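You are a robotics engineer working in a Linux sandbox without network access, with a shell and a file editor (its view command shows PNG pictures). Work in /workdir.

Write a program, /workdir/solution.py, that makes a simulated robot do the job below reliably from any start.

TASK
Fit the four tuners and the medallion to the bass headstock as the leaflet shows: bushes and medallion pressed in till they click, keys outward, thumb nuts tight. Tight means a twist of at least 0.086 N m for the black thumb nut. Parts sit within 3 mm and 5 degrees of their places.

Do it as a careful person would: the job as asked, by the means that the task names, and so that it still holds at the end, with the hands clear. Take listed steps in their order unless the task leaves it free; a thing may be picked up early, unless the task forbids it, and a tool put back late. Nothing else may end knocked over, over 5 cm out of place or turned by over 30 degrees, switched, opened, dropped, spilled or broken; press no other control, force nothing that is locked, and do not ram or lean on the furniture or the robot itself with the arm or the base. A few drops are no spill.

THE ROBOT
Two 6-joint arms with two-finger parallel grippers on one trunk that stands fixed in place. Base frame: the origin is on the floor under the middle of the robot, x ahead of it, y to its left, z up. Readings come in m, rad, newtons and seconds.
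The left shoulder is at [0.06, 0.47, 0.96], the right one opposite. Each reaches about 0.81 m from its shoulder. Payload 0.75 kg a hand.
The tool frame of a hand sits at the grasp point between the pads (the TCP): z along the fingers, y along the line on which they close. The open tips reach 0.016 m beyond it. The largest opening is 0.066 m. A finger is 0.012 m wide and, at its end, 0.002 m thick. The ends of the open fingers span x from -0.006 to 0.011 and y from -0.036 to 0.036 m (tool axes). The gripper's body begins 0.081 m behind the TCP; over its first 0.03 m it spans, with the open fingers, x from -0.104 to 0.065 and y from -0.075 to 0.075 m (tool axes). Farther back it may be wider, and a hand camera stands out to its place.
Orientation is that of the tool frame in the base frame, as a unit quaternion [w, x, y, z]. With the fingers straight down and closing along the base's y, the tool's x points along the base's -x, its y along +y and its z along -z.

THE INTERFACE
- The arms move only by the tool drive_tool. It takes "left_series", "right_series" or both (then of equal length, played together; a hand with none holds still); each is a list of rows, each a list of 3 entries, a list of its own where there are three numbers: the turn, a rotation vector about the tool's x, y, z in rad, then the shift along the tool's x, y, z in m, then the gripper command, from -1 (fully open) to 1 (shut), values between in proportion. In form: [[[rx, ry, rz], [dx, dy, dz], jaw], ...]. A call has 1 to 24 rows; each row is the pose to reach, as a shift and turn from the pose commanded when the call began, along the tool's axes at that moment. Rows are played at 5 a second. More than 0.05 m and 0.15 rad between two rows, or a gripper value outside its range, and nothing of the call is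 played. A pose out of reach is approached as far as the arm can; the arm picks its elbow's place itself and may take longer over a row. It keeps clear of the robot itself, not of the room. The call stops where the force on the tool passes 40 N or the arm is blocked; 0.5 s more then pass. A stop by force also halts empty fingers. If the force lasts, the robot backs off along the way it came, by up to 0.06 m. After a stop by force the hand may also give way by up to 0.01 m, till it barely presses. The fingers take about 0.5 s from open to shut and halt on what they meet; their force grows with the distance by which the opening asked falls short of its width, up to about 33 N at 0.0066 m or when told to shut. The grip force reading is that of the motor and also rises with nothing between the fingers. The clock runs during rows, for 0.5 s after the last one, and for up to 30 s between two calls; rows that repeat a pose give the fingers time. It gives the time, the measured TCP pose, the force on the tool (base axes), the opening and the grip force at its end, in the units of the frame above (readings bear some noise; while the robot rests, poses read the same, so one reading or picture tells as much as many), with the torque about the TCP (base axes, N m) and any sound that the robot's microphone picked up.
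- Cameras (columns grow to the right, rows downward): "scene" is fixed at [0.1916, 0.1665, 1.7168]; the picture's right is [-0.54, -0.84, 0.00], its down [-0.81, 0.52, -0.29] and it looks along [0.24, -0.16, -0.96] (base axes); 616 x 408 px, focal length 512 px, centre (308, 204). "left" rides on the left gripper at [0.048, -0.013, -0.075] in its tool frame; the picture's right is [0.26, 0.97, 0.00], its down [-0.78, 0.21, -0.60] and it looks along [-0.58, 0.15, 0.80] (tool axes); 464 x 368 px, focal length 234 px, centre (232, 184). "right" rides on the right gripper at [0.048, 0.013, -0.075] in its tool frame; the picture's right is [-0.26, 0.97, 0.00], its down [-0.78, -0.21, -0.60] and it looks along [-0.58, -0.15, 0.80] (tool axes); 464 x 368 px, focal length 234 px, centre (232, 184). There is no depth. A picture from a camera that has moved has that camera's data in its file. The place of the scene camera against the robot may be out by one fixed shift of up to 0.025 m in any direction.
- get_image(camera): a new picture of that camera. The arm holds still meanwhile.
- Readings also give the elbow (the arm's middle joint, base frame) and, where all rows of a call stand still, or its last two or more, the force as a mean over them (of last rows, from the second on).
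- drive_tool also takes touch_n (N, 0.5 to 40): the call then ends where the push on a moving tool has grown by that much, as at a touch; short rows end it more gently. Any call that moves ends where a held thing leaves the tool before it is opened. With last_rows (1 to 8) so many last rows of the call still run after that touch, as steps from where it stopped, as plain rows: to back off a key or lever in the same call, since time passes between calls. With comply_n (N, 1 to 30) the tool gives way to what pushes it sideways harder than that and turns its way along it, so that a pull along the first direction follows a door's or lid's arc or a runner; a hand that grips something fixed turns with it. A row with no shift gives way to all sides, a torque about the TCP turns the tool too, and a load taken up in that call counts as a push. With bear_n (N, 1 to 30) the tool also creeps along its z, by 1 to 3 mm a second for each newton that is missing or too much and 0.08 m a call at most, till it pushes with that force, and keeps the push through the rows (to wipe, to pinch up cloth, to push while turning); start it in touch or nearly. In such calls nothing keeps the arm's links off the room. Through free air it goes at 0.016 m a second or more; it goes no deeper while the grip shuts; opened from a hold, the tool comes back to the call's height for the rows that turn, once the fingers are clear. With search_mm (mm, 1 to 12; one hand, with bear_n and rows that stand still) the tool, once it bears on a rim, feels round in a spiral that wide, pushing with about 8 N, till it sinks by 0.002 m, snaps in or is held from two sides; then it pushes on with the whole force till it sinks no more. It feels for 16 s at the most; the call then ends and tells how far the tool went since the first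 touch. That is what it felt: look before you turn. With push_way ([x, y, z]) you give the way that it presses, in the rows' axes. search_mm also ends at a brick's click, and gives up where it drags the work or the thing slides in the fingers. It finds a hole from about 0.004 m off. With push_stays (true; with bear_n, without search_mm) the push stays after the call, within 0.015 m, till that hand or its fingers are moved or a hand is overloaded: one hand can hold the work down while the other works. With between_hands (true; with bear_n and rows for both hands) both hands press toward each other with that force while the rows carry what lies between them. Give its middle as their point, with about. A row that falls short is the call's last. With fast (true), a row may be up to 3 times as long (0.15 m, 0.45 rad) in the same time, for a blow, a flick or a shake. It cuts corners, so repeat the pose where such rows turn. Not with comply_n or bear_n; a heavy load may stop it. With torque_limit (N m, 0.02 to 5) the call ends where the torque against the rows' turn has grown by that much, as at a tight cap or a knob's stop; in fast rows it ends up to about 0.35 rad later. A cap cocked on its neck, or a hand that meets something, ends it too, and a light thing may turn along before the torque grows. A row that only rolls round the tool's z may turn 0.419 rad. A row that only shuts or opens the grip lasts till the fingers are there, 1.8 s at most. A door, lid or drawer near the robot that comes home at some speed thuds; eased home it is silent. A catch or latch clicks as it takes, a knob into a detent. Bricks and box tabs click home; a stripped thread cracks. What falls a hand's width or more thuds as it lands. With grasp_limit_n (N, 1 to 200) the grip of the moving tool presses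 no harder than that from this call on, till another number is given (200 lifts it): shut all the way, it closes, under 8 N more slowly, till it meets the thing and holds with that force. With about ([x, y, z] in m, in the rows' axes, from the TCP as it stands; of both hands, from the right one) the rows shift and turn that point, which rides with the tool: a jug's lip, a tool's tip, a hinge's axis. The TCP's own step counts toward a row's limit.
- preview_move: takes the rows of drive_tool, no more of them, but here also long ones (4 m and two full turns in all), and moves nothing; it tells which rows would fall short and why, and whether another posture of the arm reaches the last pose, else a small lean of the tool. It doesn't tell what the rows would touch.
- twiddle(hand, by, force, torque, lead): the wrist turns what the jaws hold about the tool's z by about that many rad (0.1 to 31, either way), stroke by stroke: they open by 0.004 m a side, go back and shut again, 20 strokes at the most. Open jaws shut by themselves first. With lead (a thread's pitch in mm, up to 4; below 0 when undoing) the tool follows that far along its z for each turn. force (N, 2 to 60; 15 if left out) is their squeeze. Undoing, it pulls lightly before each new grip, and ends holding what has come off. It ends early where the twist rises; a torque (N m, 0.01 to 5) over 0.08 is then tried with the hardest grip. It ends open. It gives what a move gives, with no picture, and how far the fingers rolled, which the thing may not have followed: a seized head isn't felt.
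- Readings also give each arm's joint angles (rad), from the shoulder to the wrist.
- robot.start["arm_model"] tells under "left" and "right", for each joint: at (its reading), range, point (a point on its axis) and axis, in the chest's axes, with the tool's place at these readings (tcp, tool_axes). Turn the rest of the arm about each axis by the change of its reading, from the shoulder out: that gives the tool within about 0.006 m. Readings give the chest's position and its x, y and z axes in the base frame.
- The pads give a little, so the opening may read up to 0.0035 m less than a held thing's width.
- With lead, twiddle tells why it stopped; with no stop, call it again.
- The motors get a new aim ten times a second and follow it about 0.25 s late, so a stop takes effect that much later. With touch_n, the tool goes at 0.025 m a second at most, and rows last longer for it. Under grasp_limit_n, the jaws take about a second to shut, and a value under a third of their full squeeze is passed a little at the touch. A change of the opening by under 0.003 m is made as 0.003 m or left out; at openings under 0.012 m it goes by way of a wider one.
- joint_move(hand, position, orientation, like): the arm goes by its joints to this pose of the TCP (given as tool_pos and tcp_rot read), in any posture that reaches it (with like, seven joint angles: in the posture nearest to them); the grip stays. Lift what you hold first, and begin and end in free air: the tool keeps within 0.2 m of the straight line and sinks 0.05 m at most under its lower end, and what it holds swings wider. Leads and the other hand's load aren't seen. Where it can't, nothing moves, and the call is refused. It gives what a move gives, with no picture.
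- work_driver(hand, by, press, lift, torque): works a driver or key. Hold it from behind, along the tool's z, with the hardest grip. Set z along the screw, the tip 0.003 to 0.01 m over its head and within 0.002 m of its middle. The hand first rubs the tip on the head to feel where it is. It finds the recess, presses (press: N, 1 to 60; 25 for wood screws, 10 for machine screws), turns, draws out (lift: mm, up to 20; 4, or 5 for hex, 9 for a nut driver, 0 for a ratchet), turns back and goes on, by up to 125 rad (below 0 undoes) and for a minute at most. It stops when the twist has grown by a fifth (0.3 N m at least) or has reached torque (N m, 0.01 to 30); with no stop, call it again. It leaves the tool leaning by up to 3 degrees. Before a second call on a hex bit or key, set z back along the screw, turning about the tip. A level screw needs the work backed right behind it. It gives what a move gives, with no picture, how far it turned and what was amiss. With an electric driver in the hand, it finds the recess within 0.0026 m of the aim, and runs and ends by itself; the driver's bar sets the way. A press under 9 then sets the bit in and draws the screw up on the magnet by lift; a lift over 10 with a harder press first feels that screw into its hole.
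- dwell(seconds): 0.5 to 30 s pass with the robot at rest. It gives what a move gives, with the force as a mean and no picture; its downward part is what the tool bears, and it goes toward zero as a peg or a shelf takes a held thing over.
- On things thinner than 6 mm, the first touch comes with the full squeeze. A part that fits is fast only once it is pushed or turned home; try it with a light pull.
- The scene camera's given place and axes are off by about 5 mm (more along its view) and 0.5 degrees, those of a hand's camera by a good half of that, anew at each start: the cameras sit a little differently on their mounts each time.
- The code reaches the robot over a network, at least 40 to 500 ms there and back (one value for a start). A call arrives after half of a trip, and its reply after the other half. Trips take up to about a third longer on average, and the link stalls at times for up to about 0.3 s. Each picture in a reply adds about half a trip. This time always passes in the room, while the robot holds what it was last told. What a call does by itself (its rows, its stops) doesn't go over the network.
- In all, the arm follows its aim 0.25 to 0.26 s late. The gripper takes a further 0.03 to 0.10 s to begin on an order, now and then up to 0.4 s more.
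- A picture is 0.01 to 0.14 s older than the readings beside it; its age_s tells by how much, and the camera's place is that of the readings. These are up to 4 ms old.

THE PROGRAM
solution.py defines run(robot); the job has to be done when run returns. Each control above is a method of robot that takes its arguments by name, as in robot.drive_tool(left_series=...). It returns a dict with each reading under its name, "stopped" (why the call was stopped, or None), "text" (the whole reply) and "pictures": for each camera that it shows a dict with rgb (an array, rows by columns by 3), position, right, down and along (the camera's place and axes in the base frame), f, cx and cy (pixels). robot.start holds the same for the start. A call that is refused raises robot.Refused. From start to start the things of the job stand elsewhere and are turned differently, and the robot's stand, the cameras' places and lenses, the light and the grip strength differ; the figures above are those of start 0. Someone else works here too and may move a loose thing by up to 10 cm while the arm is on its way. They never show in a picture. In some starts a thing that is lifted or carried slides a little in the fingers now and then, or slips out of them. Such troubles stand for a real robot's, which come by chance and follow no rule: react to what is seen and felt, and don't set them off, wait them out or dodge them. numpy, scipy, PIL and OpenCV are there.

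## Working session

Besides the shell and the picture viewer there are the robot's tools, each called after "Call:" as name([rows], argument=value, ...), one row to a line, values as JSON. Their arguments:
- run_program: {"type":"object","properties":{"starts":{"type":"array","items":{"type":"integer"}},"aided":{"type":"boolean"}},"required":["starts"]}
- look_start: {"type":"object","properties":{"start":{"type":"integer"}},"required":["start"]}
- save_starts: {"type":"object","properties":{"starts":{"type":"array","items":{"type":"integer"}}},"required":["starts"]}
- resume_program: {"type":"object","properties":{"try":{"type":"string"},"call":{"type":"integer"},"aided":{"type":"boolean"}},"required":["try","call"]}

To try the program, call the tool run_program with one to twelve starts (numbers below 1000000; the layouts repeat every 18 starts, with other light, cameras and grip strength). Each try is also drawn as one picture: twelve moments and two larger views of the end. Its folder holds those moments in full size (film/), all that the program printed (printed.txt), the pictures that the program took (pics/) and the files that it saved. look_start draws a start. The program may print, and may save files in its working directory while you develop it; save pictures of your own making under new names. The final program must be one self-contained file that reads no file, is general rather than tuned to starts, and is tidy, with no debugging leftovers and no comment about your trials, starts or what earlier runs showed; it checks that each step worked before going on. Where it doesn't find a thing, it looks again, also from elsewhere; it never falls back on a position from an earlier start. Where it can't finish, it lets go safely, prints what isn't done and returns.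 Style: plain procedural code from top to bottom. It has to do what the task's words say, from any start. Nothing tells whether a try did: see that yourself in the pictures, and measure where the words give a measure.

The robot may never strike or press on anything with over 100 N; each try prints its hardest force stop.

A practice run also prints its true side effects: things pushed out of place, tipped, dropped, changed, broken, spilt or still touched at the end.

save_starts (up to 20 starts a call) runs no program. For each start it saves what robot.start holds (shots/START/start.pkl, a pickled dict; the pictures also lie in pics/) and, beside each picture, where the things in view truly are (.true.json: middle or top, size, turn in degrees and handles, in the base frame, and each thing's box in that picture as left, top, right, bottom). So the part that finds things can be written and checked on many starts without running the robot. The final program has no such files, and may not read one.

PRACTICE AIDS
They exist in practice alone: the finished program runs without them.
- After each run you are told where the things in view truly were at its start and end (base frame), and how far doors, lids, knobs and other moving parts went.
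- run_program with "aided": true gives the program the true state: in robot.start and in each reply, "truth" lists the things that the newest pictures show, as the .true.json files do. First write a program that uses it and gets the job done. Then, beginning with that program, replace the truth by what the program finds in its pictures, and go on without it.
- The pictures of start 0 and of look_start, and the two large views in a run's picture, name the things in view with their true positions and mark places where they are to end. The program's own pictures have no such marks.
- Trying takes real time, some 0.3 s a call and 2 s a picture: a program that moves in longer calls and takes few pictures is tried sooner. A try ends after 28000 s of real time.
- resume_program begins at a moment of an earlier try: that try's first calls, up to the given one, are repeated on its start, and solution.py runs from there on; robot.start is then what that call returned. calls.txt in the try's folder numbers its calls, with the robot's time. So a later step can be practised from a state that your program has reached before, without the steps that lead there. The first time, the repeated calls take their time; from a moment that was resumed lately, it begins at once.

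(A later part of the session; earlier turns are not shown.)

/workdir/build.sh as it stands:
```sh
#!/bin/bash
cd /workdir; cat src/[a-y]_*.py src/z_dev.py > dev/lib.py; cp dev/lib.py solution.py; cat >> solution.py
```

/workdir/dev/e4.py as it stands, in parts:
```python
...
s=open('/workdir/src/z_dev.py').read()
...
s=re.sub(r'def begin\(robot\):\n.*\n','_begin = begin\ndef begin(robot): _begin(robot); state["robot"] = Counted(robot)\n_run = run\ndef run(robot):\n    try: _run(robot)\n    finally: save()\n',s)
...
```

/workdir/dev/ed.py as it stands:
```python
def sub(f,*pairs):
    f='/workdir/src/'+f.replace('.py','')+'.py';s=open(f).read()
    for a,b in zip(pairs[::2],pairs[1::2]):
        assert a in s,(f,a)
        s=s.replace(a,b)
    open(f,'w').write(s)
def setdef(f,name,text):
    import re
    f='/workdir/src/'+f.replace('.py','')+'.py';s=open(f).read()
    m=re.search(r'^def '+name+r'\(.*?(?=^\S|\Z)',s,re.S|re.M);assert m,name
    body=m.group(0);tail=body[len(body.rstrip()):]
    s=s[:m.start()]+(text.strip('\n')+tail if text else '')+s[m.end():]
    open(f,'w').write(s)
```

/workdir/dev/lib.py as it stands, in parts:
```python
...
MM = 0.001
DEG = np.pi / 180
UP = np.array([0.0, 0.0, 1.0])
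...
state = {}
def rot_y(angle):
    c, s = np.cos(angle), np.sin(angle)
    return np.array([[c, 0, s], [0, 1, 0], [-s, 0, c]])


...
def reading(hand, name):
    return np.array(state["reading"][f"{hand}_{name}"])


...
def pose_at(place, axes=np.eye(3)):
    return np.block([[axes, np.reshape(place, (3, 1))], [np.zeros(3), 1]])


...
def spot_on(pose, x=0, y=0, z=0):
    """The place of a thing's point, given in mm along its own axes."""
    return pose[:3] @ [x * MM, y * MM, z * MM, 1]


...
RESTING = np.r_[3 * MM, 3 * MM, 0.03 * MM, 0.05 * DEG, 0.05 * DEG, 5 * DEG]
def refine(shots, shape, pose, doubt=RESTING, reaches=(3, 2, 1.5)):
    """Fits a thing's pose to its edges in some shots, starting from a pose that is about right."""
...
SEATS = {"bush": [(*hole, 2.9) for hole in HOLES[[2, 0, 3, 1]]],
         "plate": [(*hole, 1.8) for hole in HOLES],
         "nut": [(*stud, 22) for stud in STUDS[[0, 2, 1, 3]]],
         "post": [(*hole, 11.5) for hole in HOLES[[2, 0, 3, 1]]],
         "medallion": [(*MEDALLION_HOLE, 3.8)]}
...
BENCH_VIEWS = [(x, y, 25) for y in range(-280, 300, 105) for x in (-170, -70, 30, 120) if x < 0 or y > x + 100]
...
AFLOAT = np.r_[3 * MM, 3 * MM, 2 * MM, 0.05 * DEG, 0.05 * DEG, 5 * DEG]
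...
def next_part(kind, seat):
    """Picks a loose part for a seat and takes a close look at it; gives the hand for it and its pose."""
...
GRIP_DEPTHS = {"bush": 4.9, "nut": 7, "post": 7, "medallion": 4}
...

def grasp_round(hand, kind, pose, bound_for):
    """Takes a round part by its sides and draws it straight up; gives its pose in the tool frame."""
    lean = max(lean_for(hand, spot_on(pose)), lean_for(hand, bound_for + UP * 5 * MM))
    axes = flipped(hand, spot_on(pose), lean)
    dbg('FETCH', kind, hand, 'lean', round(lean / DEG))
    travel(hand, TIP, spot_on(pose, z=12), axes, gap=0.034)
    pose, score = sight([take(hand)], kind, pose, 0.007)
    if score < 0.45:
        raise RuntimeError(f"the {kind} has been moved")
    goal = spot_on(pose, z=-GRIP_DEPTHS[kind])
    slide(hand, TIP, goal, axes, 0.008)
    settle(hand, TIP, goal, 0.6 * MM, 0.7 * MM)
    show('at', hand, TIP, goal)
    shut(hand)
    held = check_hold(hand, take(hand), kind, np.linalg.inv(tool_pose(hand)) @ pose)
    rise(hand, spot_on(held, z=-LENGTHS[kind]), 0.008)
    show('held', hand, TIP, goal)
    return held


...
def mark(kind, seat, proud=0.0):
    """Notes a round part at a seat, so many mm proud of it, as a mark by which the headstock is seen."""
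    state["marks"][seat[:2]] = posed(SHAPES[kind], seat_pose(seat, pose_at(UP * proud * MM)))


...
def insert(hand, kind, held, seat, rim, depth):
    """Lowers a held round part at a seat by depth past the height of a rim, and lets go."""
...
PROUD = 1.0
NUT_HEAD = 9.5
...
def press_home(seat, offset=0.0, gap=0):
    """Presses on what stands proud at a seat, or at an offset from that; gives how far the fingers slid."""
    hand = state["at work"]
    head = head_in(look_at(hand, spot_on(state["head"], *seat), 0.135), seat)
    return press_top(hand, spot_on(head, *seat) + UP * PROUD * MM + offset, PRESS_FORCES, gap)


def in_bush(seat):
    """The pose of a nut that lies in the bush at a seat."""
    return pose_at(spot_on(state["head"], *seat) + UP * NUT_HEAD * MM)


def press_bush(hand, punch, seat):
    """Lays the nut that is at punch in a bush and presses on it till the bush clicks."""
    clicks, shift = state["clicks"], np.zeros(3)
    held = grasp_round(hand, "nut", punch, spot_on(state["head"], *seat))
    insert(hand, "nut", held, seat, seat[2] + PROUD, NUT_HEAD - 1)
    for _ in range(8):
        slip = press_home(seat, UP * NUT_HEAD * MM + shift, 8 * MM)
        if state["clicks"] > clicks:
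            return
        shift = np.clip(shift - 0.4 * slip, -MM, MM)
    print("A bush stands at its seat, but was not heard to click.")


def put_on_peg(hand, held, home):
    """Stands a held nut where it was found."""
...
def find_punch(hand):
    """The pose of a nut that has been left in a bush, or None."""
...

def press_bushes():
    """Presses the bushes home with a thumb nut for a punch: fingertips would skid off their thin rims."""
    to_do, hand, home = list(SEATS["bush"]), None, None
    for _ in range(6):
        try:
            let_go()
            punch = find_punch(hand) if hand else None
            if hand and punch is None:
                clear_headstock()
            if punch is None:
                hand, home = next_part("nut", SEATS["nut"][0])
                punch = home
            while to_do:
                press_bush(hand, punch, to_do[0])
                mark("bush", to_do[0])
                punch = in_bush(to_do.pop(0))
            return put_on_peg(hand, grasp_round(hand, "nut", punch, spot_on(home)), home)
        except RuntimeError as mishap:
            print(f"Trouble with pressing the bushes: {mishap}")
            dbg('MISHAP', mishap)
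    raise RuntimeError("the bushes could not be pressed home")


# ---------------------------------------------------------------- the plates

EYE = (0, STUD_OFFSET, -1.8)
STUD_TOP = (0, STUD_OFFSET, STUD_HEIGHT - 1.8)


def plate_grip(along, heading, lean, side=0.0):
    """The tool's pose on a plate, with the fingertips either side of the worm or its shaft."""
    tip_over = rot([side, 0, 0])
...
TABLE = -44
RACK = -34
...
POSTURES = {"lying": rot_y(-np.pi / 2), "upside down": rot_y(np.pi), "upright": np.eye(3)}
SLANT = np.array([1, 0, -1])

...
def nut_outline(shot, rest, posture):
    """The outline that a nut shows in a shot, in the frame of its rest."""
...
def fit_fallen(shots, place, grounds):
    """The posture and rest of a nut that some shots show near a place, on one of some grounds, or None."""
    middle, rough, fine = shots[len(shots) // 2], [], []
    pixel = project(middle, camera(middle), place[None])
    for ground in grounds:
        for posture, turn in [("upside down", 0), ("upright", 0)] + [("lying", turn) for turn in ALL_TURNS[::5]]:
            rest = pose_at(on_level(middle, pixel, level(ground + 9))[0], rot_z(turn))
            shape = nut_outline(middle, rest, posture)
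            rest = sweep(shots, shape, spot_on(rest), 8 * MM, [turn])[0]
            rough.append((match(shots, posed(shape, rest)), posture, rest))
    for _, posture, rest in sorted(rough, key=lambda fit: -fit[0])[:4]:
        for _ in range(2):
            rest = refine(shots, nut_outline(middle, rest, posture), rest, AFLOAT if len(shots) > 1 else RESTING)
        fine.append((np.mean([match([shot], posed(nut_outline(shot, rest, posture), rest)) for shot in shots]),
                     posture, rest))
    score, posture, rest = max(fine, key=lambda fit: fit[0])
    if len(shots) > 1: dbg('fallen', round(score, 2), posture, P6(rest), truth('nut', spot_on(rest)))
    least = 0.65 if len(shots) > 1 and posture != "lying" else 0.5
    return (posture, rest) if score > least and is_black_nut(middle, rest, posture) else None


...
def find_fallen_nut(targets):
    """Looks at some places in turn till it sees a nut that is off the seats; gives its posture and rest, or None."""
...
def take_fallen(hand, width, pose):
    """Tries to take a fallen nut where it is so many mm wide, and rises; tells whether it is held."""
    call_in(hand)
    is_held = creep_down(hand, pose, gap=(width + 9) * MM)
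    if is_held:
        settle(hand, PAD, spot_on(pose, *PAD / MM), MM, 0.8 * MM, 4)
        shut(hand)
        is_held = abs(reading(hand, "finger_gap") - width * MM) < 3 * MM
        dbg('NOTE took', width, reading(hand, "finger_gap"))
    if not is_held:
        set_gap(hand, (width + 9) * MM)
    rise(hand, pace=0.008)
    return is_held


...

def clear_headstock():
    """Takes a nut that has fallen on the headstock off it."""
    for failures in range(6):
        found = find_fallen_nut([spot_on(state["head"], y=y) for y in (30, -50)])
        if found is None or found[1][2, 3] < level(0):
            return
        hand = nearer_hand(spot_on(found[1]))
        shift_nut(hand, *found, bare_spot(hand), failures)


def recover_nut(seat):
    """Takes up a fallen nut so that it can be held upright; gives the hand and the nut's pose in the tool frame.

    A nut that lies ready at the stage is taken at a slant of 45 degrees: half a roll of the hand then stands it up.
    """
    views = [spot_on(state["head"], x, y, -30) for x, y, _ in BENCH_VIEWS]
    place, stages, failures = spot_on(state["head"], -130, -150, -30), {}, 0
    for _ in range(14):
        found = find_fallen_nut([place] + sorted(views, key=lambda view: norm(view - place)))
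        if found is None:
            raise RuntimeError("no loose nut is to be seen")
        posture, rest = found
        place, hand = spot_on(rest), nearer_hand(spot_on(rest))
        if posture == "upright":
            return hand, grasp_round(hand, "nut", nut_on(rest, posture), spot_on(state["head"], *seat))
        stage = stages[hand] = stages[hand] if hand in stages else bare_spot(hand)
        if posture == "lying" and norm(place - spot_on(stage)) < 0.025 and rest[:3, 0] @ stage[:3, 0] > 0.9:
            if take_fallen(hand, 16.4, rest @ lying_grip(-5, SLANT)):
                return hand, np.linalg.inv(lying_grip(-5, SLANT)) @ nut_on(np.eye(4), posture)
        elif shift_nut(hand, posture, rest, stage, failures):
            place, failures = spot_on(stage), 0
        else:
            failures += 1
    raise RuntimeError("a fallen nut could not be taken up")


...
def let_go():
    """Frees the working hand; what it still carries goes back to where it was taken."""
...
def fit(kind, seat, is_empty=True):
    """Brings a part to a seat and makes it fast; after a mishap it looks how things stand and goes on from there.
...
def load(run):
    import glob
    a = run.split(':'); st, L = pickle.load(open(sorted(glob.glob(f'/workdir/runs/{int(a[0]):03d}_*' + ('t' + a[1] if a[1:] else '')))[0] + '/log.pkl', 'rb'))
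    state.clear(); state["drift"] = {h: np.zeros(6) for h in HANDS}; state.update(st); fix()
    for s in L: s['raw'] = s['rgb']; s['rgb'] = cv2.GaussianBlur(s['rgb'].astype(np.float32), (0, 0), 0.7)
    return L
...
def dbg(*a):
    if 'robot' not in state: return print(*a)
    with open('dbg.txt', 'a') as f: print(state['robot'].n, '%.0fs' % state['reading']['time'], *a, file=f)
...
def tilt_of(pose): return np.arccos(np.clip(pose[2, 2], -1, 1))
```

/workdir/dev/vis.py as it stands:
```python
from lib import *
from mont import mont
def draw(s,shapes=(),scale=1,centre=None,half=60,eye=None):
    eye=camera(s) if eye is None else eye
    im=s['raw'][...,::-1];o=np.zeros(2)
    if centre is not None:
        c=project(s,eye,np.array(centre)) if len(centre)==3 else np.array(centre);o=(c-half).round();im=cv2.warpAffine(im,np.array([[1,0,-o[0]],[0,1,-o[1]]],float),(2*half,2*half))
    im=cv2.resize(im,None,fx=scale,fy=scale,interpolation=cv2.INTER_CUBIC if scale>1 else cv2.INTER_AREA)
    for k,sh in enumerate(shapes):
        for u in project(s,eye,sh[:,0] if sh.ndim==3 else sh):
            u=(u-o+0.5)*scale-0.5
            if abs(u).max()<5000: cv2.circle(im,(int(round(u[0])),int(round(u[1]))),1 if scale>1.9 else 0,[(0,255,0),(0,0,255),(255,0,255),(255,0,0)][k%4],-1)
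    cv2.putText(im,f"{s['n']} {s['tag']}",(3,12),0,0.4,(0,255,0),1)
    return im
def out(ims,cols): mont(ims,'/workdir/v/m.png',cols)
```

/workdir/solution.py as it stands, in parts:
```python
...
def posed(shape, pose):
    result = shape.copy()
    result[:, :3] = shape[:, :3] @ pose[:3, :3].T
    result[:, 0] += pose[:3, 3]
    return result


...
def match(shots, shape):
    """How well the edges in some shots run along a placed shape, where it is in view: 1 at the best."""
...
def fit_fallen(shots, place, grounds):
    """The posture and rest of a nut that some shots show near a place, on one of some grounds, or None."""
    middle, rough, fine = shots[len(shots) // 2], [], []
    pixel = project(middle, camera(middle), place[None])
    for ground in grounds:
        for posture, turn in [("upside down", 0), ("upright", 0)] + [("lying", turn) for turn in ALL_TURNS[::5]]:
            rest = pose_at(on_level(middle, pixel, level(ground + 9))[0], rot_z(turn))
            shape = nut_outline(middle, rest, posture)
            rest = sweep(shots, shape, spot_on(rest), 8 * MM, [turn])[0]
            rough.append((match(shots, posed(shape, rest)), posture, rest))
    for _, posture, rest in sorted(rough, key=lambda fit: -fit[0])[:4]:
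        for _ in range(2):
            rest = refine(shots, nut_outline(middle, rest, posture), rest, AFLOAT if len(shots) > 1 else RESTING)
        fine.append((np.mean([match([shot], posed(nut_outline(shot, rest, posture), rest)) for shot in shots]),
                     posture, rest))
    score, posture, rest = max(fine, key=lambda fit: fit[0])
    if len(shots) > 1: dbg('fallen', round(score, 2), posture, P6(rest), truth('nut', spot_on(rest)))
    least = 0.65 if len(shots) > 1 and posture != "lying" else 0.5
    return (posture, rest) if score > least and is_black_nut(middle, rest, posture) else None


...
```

```bash
cd /workdir/dev && cat > /tmp/e.py <<'E'
from ed import *
sub('f_skill','''def grasp_round(hand, kind, pose, bound_for):
    """Takes a round part by its sides and draws it straight up; gives its pose in the tool frame."""''',
'''def grasp_round(hand, kind, pose, bound_for, higher=0):
    """Takes a round part by its sides, so many mm higher than usual, and lifts it; gives its pose in the tool frame."""''',
'goal = spot_on(pose, z=-GRIP_DEPTHS[kind])','goal = spot_on(pose, z=higher - GRIP_DEPTHS[kind])')
setdef('g_bush','press_bush','''
def press_bush(hand, held, seat):
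    """Lays a held nut in a bush and presses on it till the bush clicks."""
    clicks, shift = state["clicks"], np.zeros(3)
    insert(hand, "nut", held, seat, seat[2] + PROUD, NUT_HEAD - 1)
    for _ in range(8):
        slip = press_home(seat, UP * NUT_HEAD * MM + shift, 8 * MM)
        if state["clicks"] > clicks:
            return
        shift = np.clip(shift - 0.4 * slip, -MM, MM)
    print("A bush stands at its seat, but was not heard to click.")
''')
setdef('g_bush','press_bushes','''
def press_bushes():
    """Presses the bushes home with a thumb nut for a punch: fingertips would skid off their thin rims."""
    to_do, done, clicks, hand, home, punch = list(SEATS["bush"]), [], state["clicks"], None, None, None
    for _ in range(14):
        try:
            let_go()
            if punch is None and hand:
                punch = find_punch(hand)
                if punch is None:
                    clear_headstock()
            if punch is None:
                hand, home = next_part("nut", SEATS["nut"][0])
                punch = home
            bound_for = spot_on(state["head"], *to_do[0]) if to_do else spot_on(home)
            held = grasp_round(hand, "nut", punch, bound_for, higher=punch is not home)
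            if done and state["clicks"] < clicks:
                to_do.insert(0, done.pop())
                clicks = state["clicks"]
            if not to_do:
                return put_on_peg(hand, held, home)
            press_bush(hand, held, to_do[0])
            mark("bush", to_do[0])
            punch, clicks = in_bush(to_do[0]), state["clicks"]
            done.append(to_do.pop(0))
        except RuntimeError as mishap:
            print(f"Trouble with pressing the bushes: {mishap}")
            dbg('MISHAP', mishap)
            punch = None
    raise RuntimeError("the bushes could not be pressed home")
''')
sub('k_fall','''    for _, posture, rest in sorted(rough, key=lambda fit: -fit[0])[:4]:
        for _ in range(2):
            rest = refine(shots, nut_outline(middle, rest, posture), rest, AFLOAT if len(shots) > 1 else RESTING)
''','''    guesses = [fit[1:] for fit in sorted(rough, key=lambda fit: -fit[0])[:4]]
    for posture, rest in guesses + [(posture, rest @ TIPPED) for posture, rest in guesses if posture == "lying"]:
        for _ in range(2):
            rest = refine(shots, nut_outline(middle, rest, posture), rest, AFLOAT if len(shots) > 1 else RESTING)
''','''SLANT = np''','''TIPPED = pose_at(np.zeros(3), rot_y(19 * DEG))
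SLANT = np''','rest[:3, 0] @ stage[:3, 0] > 0.9','rest[:3, 0] @ stage[:3, 0] > 0.85',
'is_held = abs(reading(hand, "finger_gap") - width * MM) < 3 * MM','is_held = 8 * MM < reading(hand, "finger_gap") < 20.5 * MM',
'''    if len(shots) > 1: dbg('fallen',''','''    if len(shots) > 1: dbg('fallen', np.round([f[0] for f in fine], 2), round(tilt_of(rest) / DEG),''',
'''    views = [spot_on(state["head"], x, y, -30) for x, y, _ in BENCH_VIEWS]
''','''    views = [spot_on(state["head"], x, y, -30) for x, y, _ in BENCH_VIEWS] + head_views()
''','find_fallen_nut([spot_on(state["head"], y=y) for y in (30, -50)])','find_fallen_nut(head_views())',
'''def clear_headstock():''','''def head_views():
    return [spot_on(state["head"], y=y) for y in (30, -50)]


def clear_headstock():''')
E
PYTHONPATH=.:$PYTHONPATH python /tmp/e.py && cd .. && ./build.sh < /dev/null && cd dev && cat > /tmp/t.py <<'E'
from vis import *
import lib,re
lib.truth=lambda *a:''
for run in ['75:100','75:101','75:103','75:104','76:106','76:107','76:109','76:111']:
    L=load(run);a=run.split(':');seen=set()
    for l in open(f'/workdir/runs/0{a[0]}_start{a[1]}/dbg.txt'):
        w=l.split()
        if w[2]=='fallen' and float(w[3])>0.6 and w[4]=='lying':
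            n=int(w[0]);S=[s for s in L if n-5<s['n']<=n][-3:]
            v=[float(x) for x in re.search(r'\[(.*?)\]',l).group(1).split()];key=tuple(np.round(np.array(v[:2])/6))
            if key in seen: continue
            seen.add(key)
            print(run,n,re.search(r'tilt \d+',l).group(0),end=' ')
            fit_fallen(S,np.array(v[:3])*MM,(TABLE,RACK,-14,0))
E
PYTHONPATH=.:$PYTHONPATH python /tmp/t.py | cut -c1-130
```

```text
75:100 338 tilt 90 fallen [0.64 0.64 0.37 0.33 0.69 0.68 0.37 0.29] 19 0.69 lying [ 316.3 -168.5  751.1  -27.2    3.7  162.5] 
75:100 391 tilt 90 fallen [0.76 0.76 0.44 0.77 0.68 0.68 0.37 0.68] 0 0.77 lying [ 409.5 -321.3  752.1    0.    -0.    72.9] 
75:100 594 tilt 71 fallen [0.69 0.41 0.36 0.69 0.79 0.35 0.38 0.79] 19 0.79 lying [ 404.6 -339.9  751.6   19.1   12.1 -114.4] 
75:100 650 tilt 90 fallen [0.76 0.76 0.4  0.77 0.7  0.7  0.38 0.7 ] 0 0.77 lying [ 407.6 -334.   751.2   -0.     0.    70.8] 
75:101 339 tilt 90 fallen [0.75 0.48 0.74 0.27 0.67 0.41 0.64 0.29] 0 0.75 lying [ 421.5 -201.2  751.3   -0.    -0.   -41.7] 
75:101 394 tilt 90 fallen [0.75 0.75 0.39 0.75 0.67 0.68 0.3  0.67] 0 0.75 lying [ 382.4 -309.2  750.3    0.    -0.    75.8] 
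75:101 552 tilt 90 fallen [0.8  0.8  0.43 0.36 0.7  0.7  0.38 0.36] 0 0.8 lying [452.   -7.4 750.4  -0.    0.  152. ] 
75:101 612 tilt 90 fallen [0.77 0.38 0.77 0.77 0.7  0.39 0.7  0.7 ] 0 0.77 lying [ 389.2 -310.1  749.6   -0.     0.    75.1] 
75:103 344 tilt 90 fallen [0.79 0.79 0.49 0.43 0.76 0.76 0.45 0.41] 0 0.79 lying [ 327.  -280.9  752.5    0.     0.  -137.3] 
75:103 396 tilt 90 fallen [0.64 0.64 0.65 0.35 0.66 0.58 0.67 0.34] 19 0.67 lying [ 345.3 -326.   752.   -12.6   16.1   75.2] 
75:104 603 tilt 90 fallen [0.84 0.84 0.4  0.47 0.69 0.69 0.31 0.52] 0 0.84 lying [513.8   4.5 793.    0.   -0.  -59.1] 
75:104 717 tilt 90 fallen [0.76 0.76 0.76 0.76 0.71 0.71 0.71 0.71] 0 0.76 lying [455.2 329.6 750.6  -0.   -0.  -68.9] 
76:106 396 tilt 90 fallen [0.63 0.63 0.47 0.42 0.61 0.61 0.42 0.36] 0 0.63 lying [517.2  23.9 794.3  -0.1   0.  127.1] 
76:107 433 tilt 92 fallen [0.72 0.53 0.72 0.38 0.46 0.51 0.24 0.34] 0 0.72 lying [550.5  20.8 796.1  -0.   -0.  -25.7] 
76:107 490 tilt 90 fallen [0.76 0.76 0.41 0.76 0.69 0.68 0.41 0.68] 0 0.76 lying [402.2 321.  751.3   0.    0.  -73. ] 
76:107 740 tilt 90 fallen [0.76 0.41 0.76 0.76 0.7  0.4  0.7  0.7 ] 0 0.76 lying [402.1 320.9 750.8   0.    0.  -73.3] 
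76:107 795 tilt 90 fallen [0.75 0.75 0.74 0.75 0.66 0.66 0.64 0.66] 0 0.75 lying [389.2 274.7 752.   -0.   -0.  -80.9] 
76:109 675 tilt 71 fallen [0.73 0.65 0.42 0.48 0.79 0.79 0.39 0.44] 19 0.79 lying [536.1 146.9 795.7 -20.1  11.3 120.1] 
76:109 735 tilt 70 fallen [0.66 0.67 0.66 0.67 0.88 0.88 0.88 0.88] 19 0.88 lying [380.3 255.5 751.5  13.8  15.5 -82.2] 
76:109 928 tilt 71 fallen [0.67 0.63 0.43 0.58 0.78 0.78 0.45 0.48] 19 0.78 lying [511.    6.9 799.  -12.7  16.1  76.1] 
76:111 454 tilt 90 fallen [0.7  0.45 0.26 0.38 0.61 0.41 0.44] 0 0.7 lying [546.5  11.7 797.3  -0.    0.   44.9] 
76:111 511 tilt 90 fallen [0.8  0.8  0.43 0.8  0.69 0.69 0.33 0.69] 0 0.8 lying [400.1 325.2 753.5  -0.   -0.  -72.4] 
76:111 777 tilt 90 fallen [0.85 0.59 0.45 0.4  0.74 0.71 0.4  0.34] 0 0.85 lying [ 448.4  364.4  753.4   -0.    -0.  -105.3] 
76:111 830 tilt 90 fallen [0.79 0.79 0.79 0.45 0.69 0.69 0.69 0.31] 0 0.79 lying [382.1 277.6 752.7  -0.   -0.  -80.1] 
```

```bash
cd /workdir/dev && cat > /tmp/e.py <<'E'
from ed import *
sub('k_fall','''        fine.append((np.mean([match([shot], posed(nut_outline(shot, rest, posture), rest)) for shot in shots]),
                     posture, rest))
''','''        score = np.mean([match([shot], posed(nut_outline(shot, rest, posture), rest)) for shot in shots])
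        fine.append((score - 0.04 * (rest[2, 2] < 0.99), posture, rest))
''')
sub('g_bush','higher=punch is not home)','higher=0 if punch is home else 1)')
E
PYTHONPATH=.:$PYTHONPATH python /tmp/e.py && cd .. && python dev/final.py && rm -rf dev/src_077 && cp -r src dev/src_077 && ./build.sh < dev/full.py && python -c "compile(open('solution.py').read(),'s','exec')" && echo ok
```

```text
unused {'run'} lines 1888 long []
ok
```

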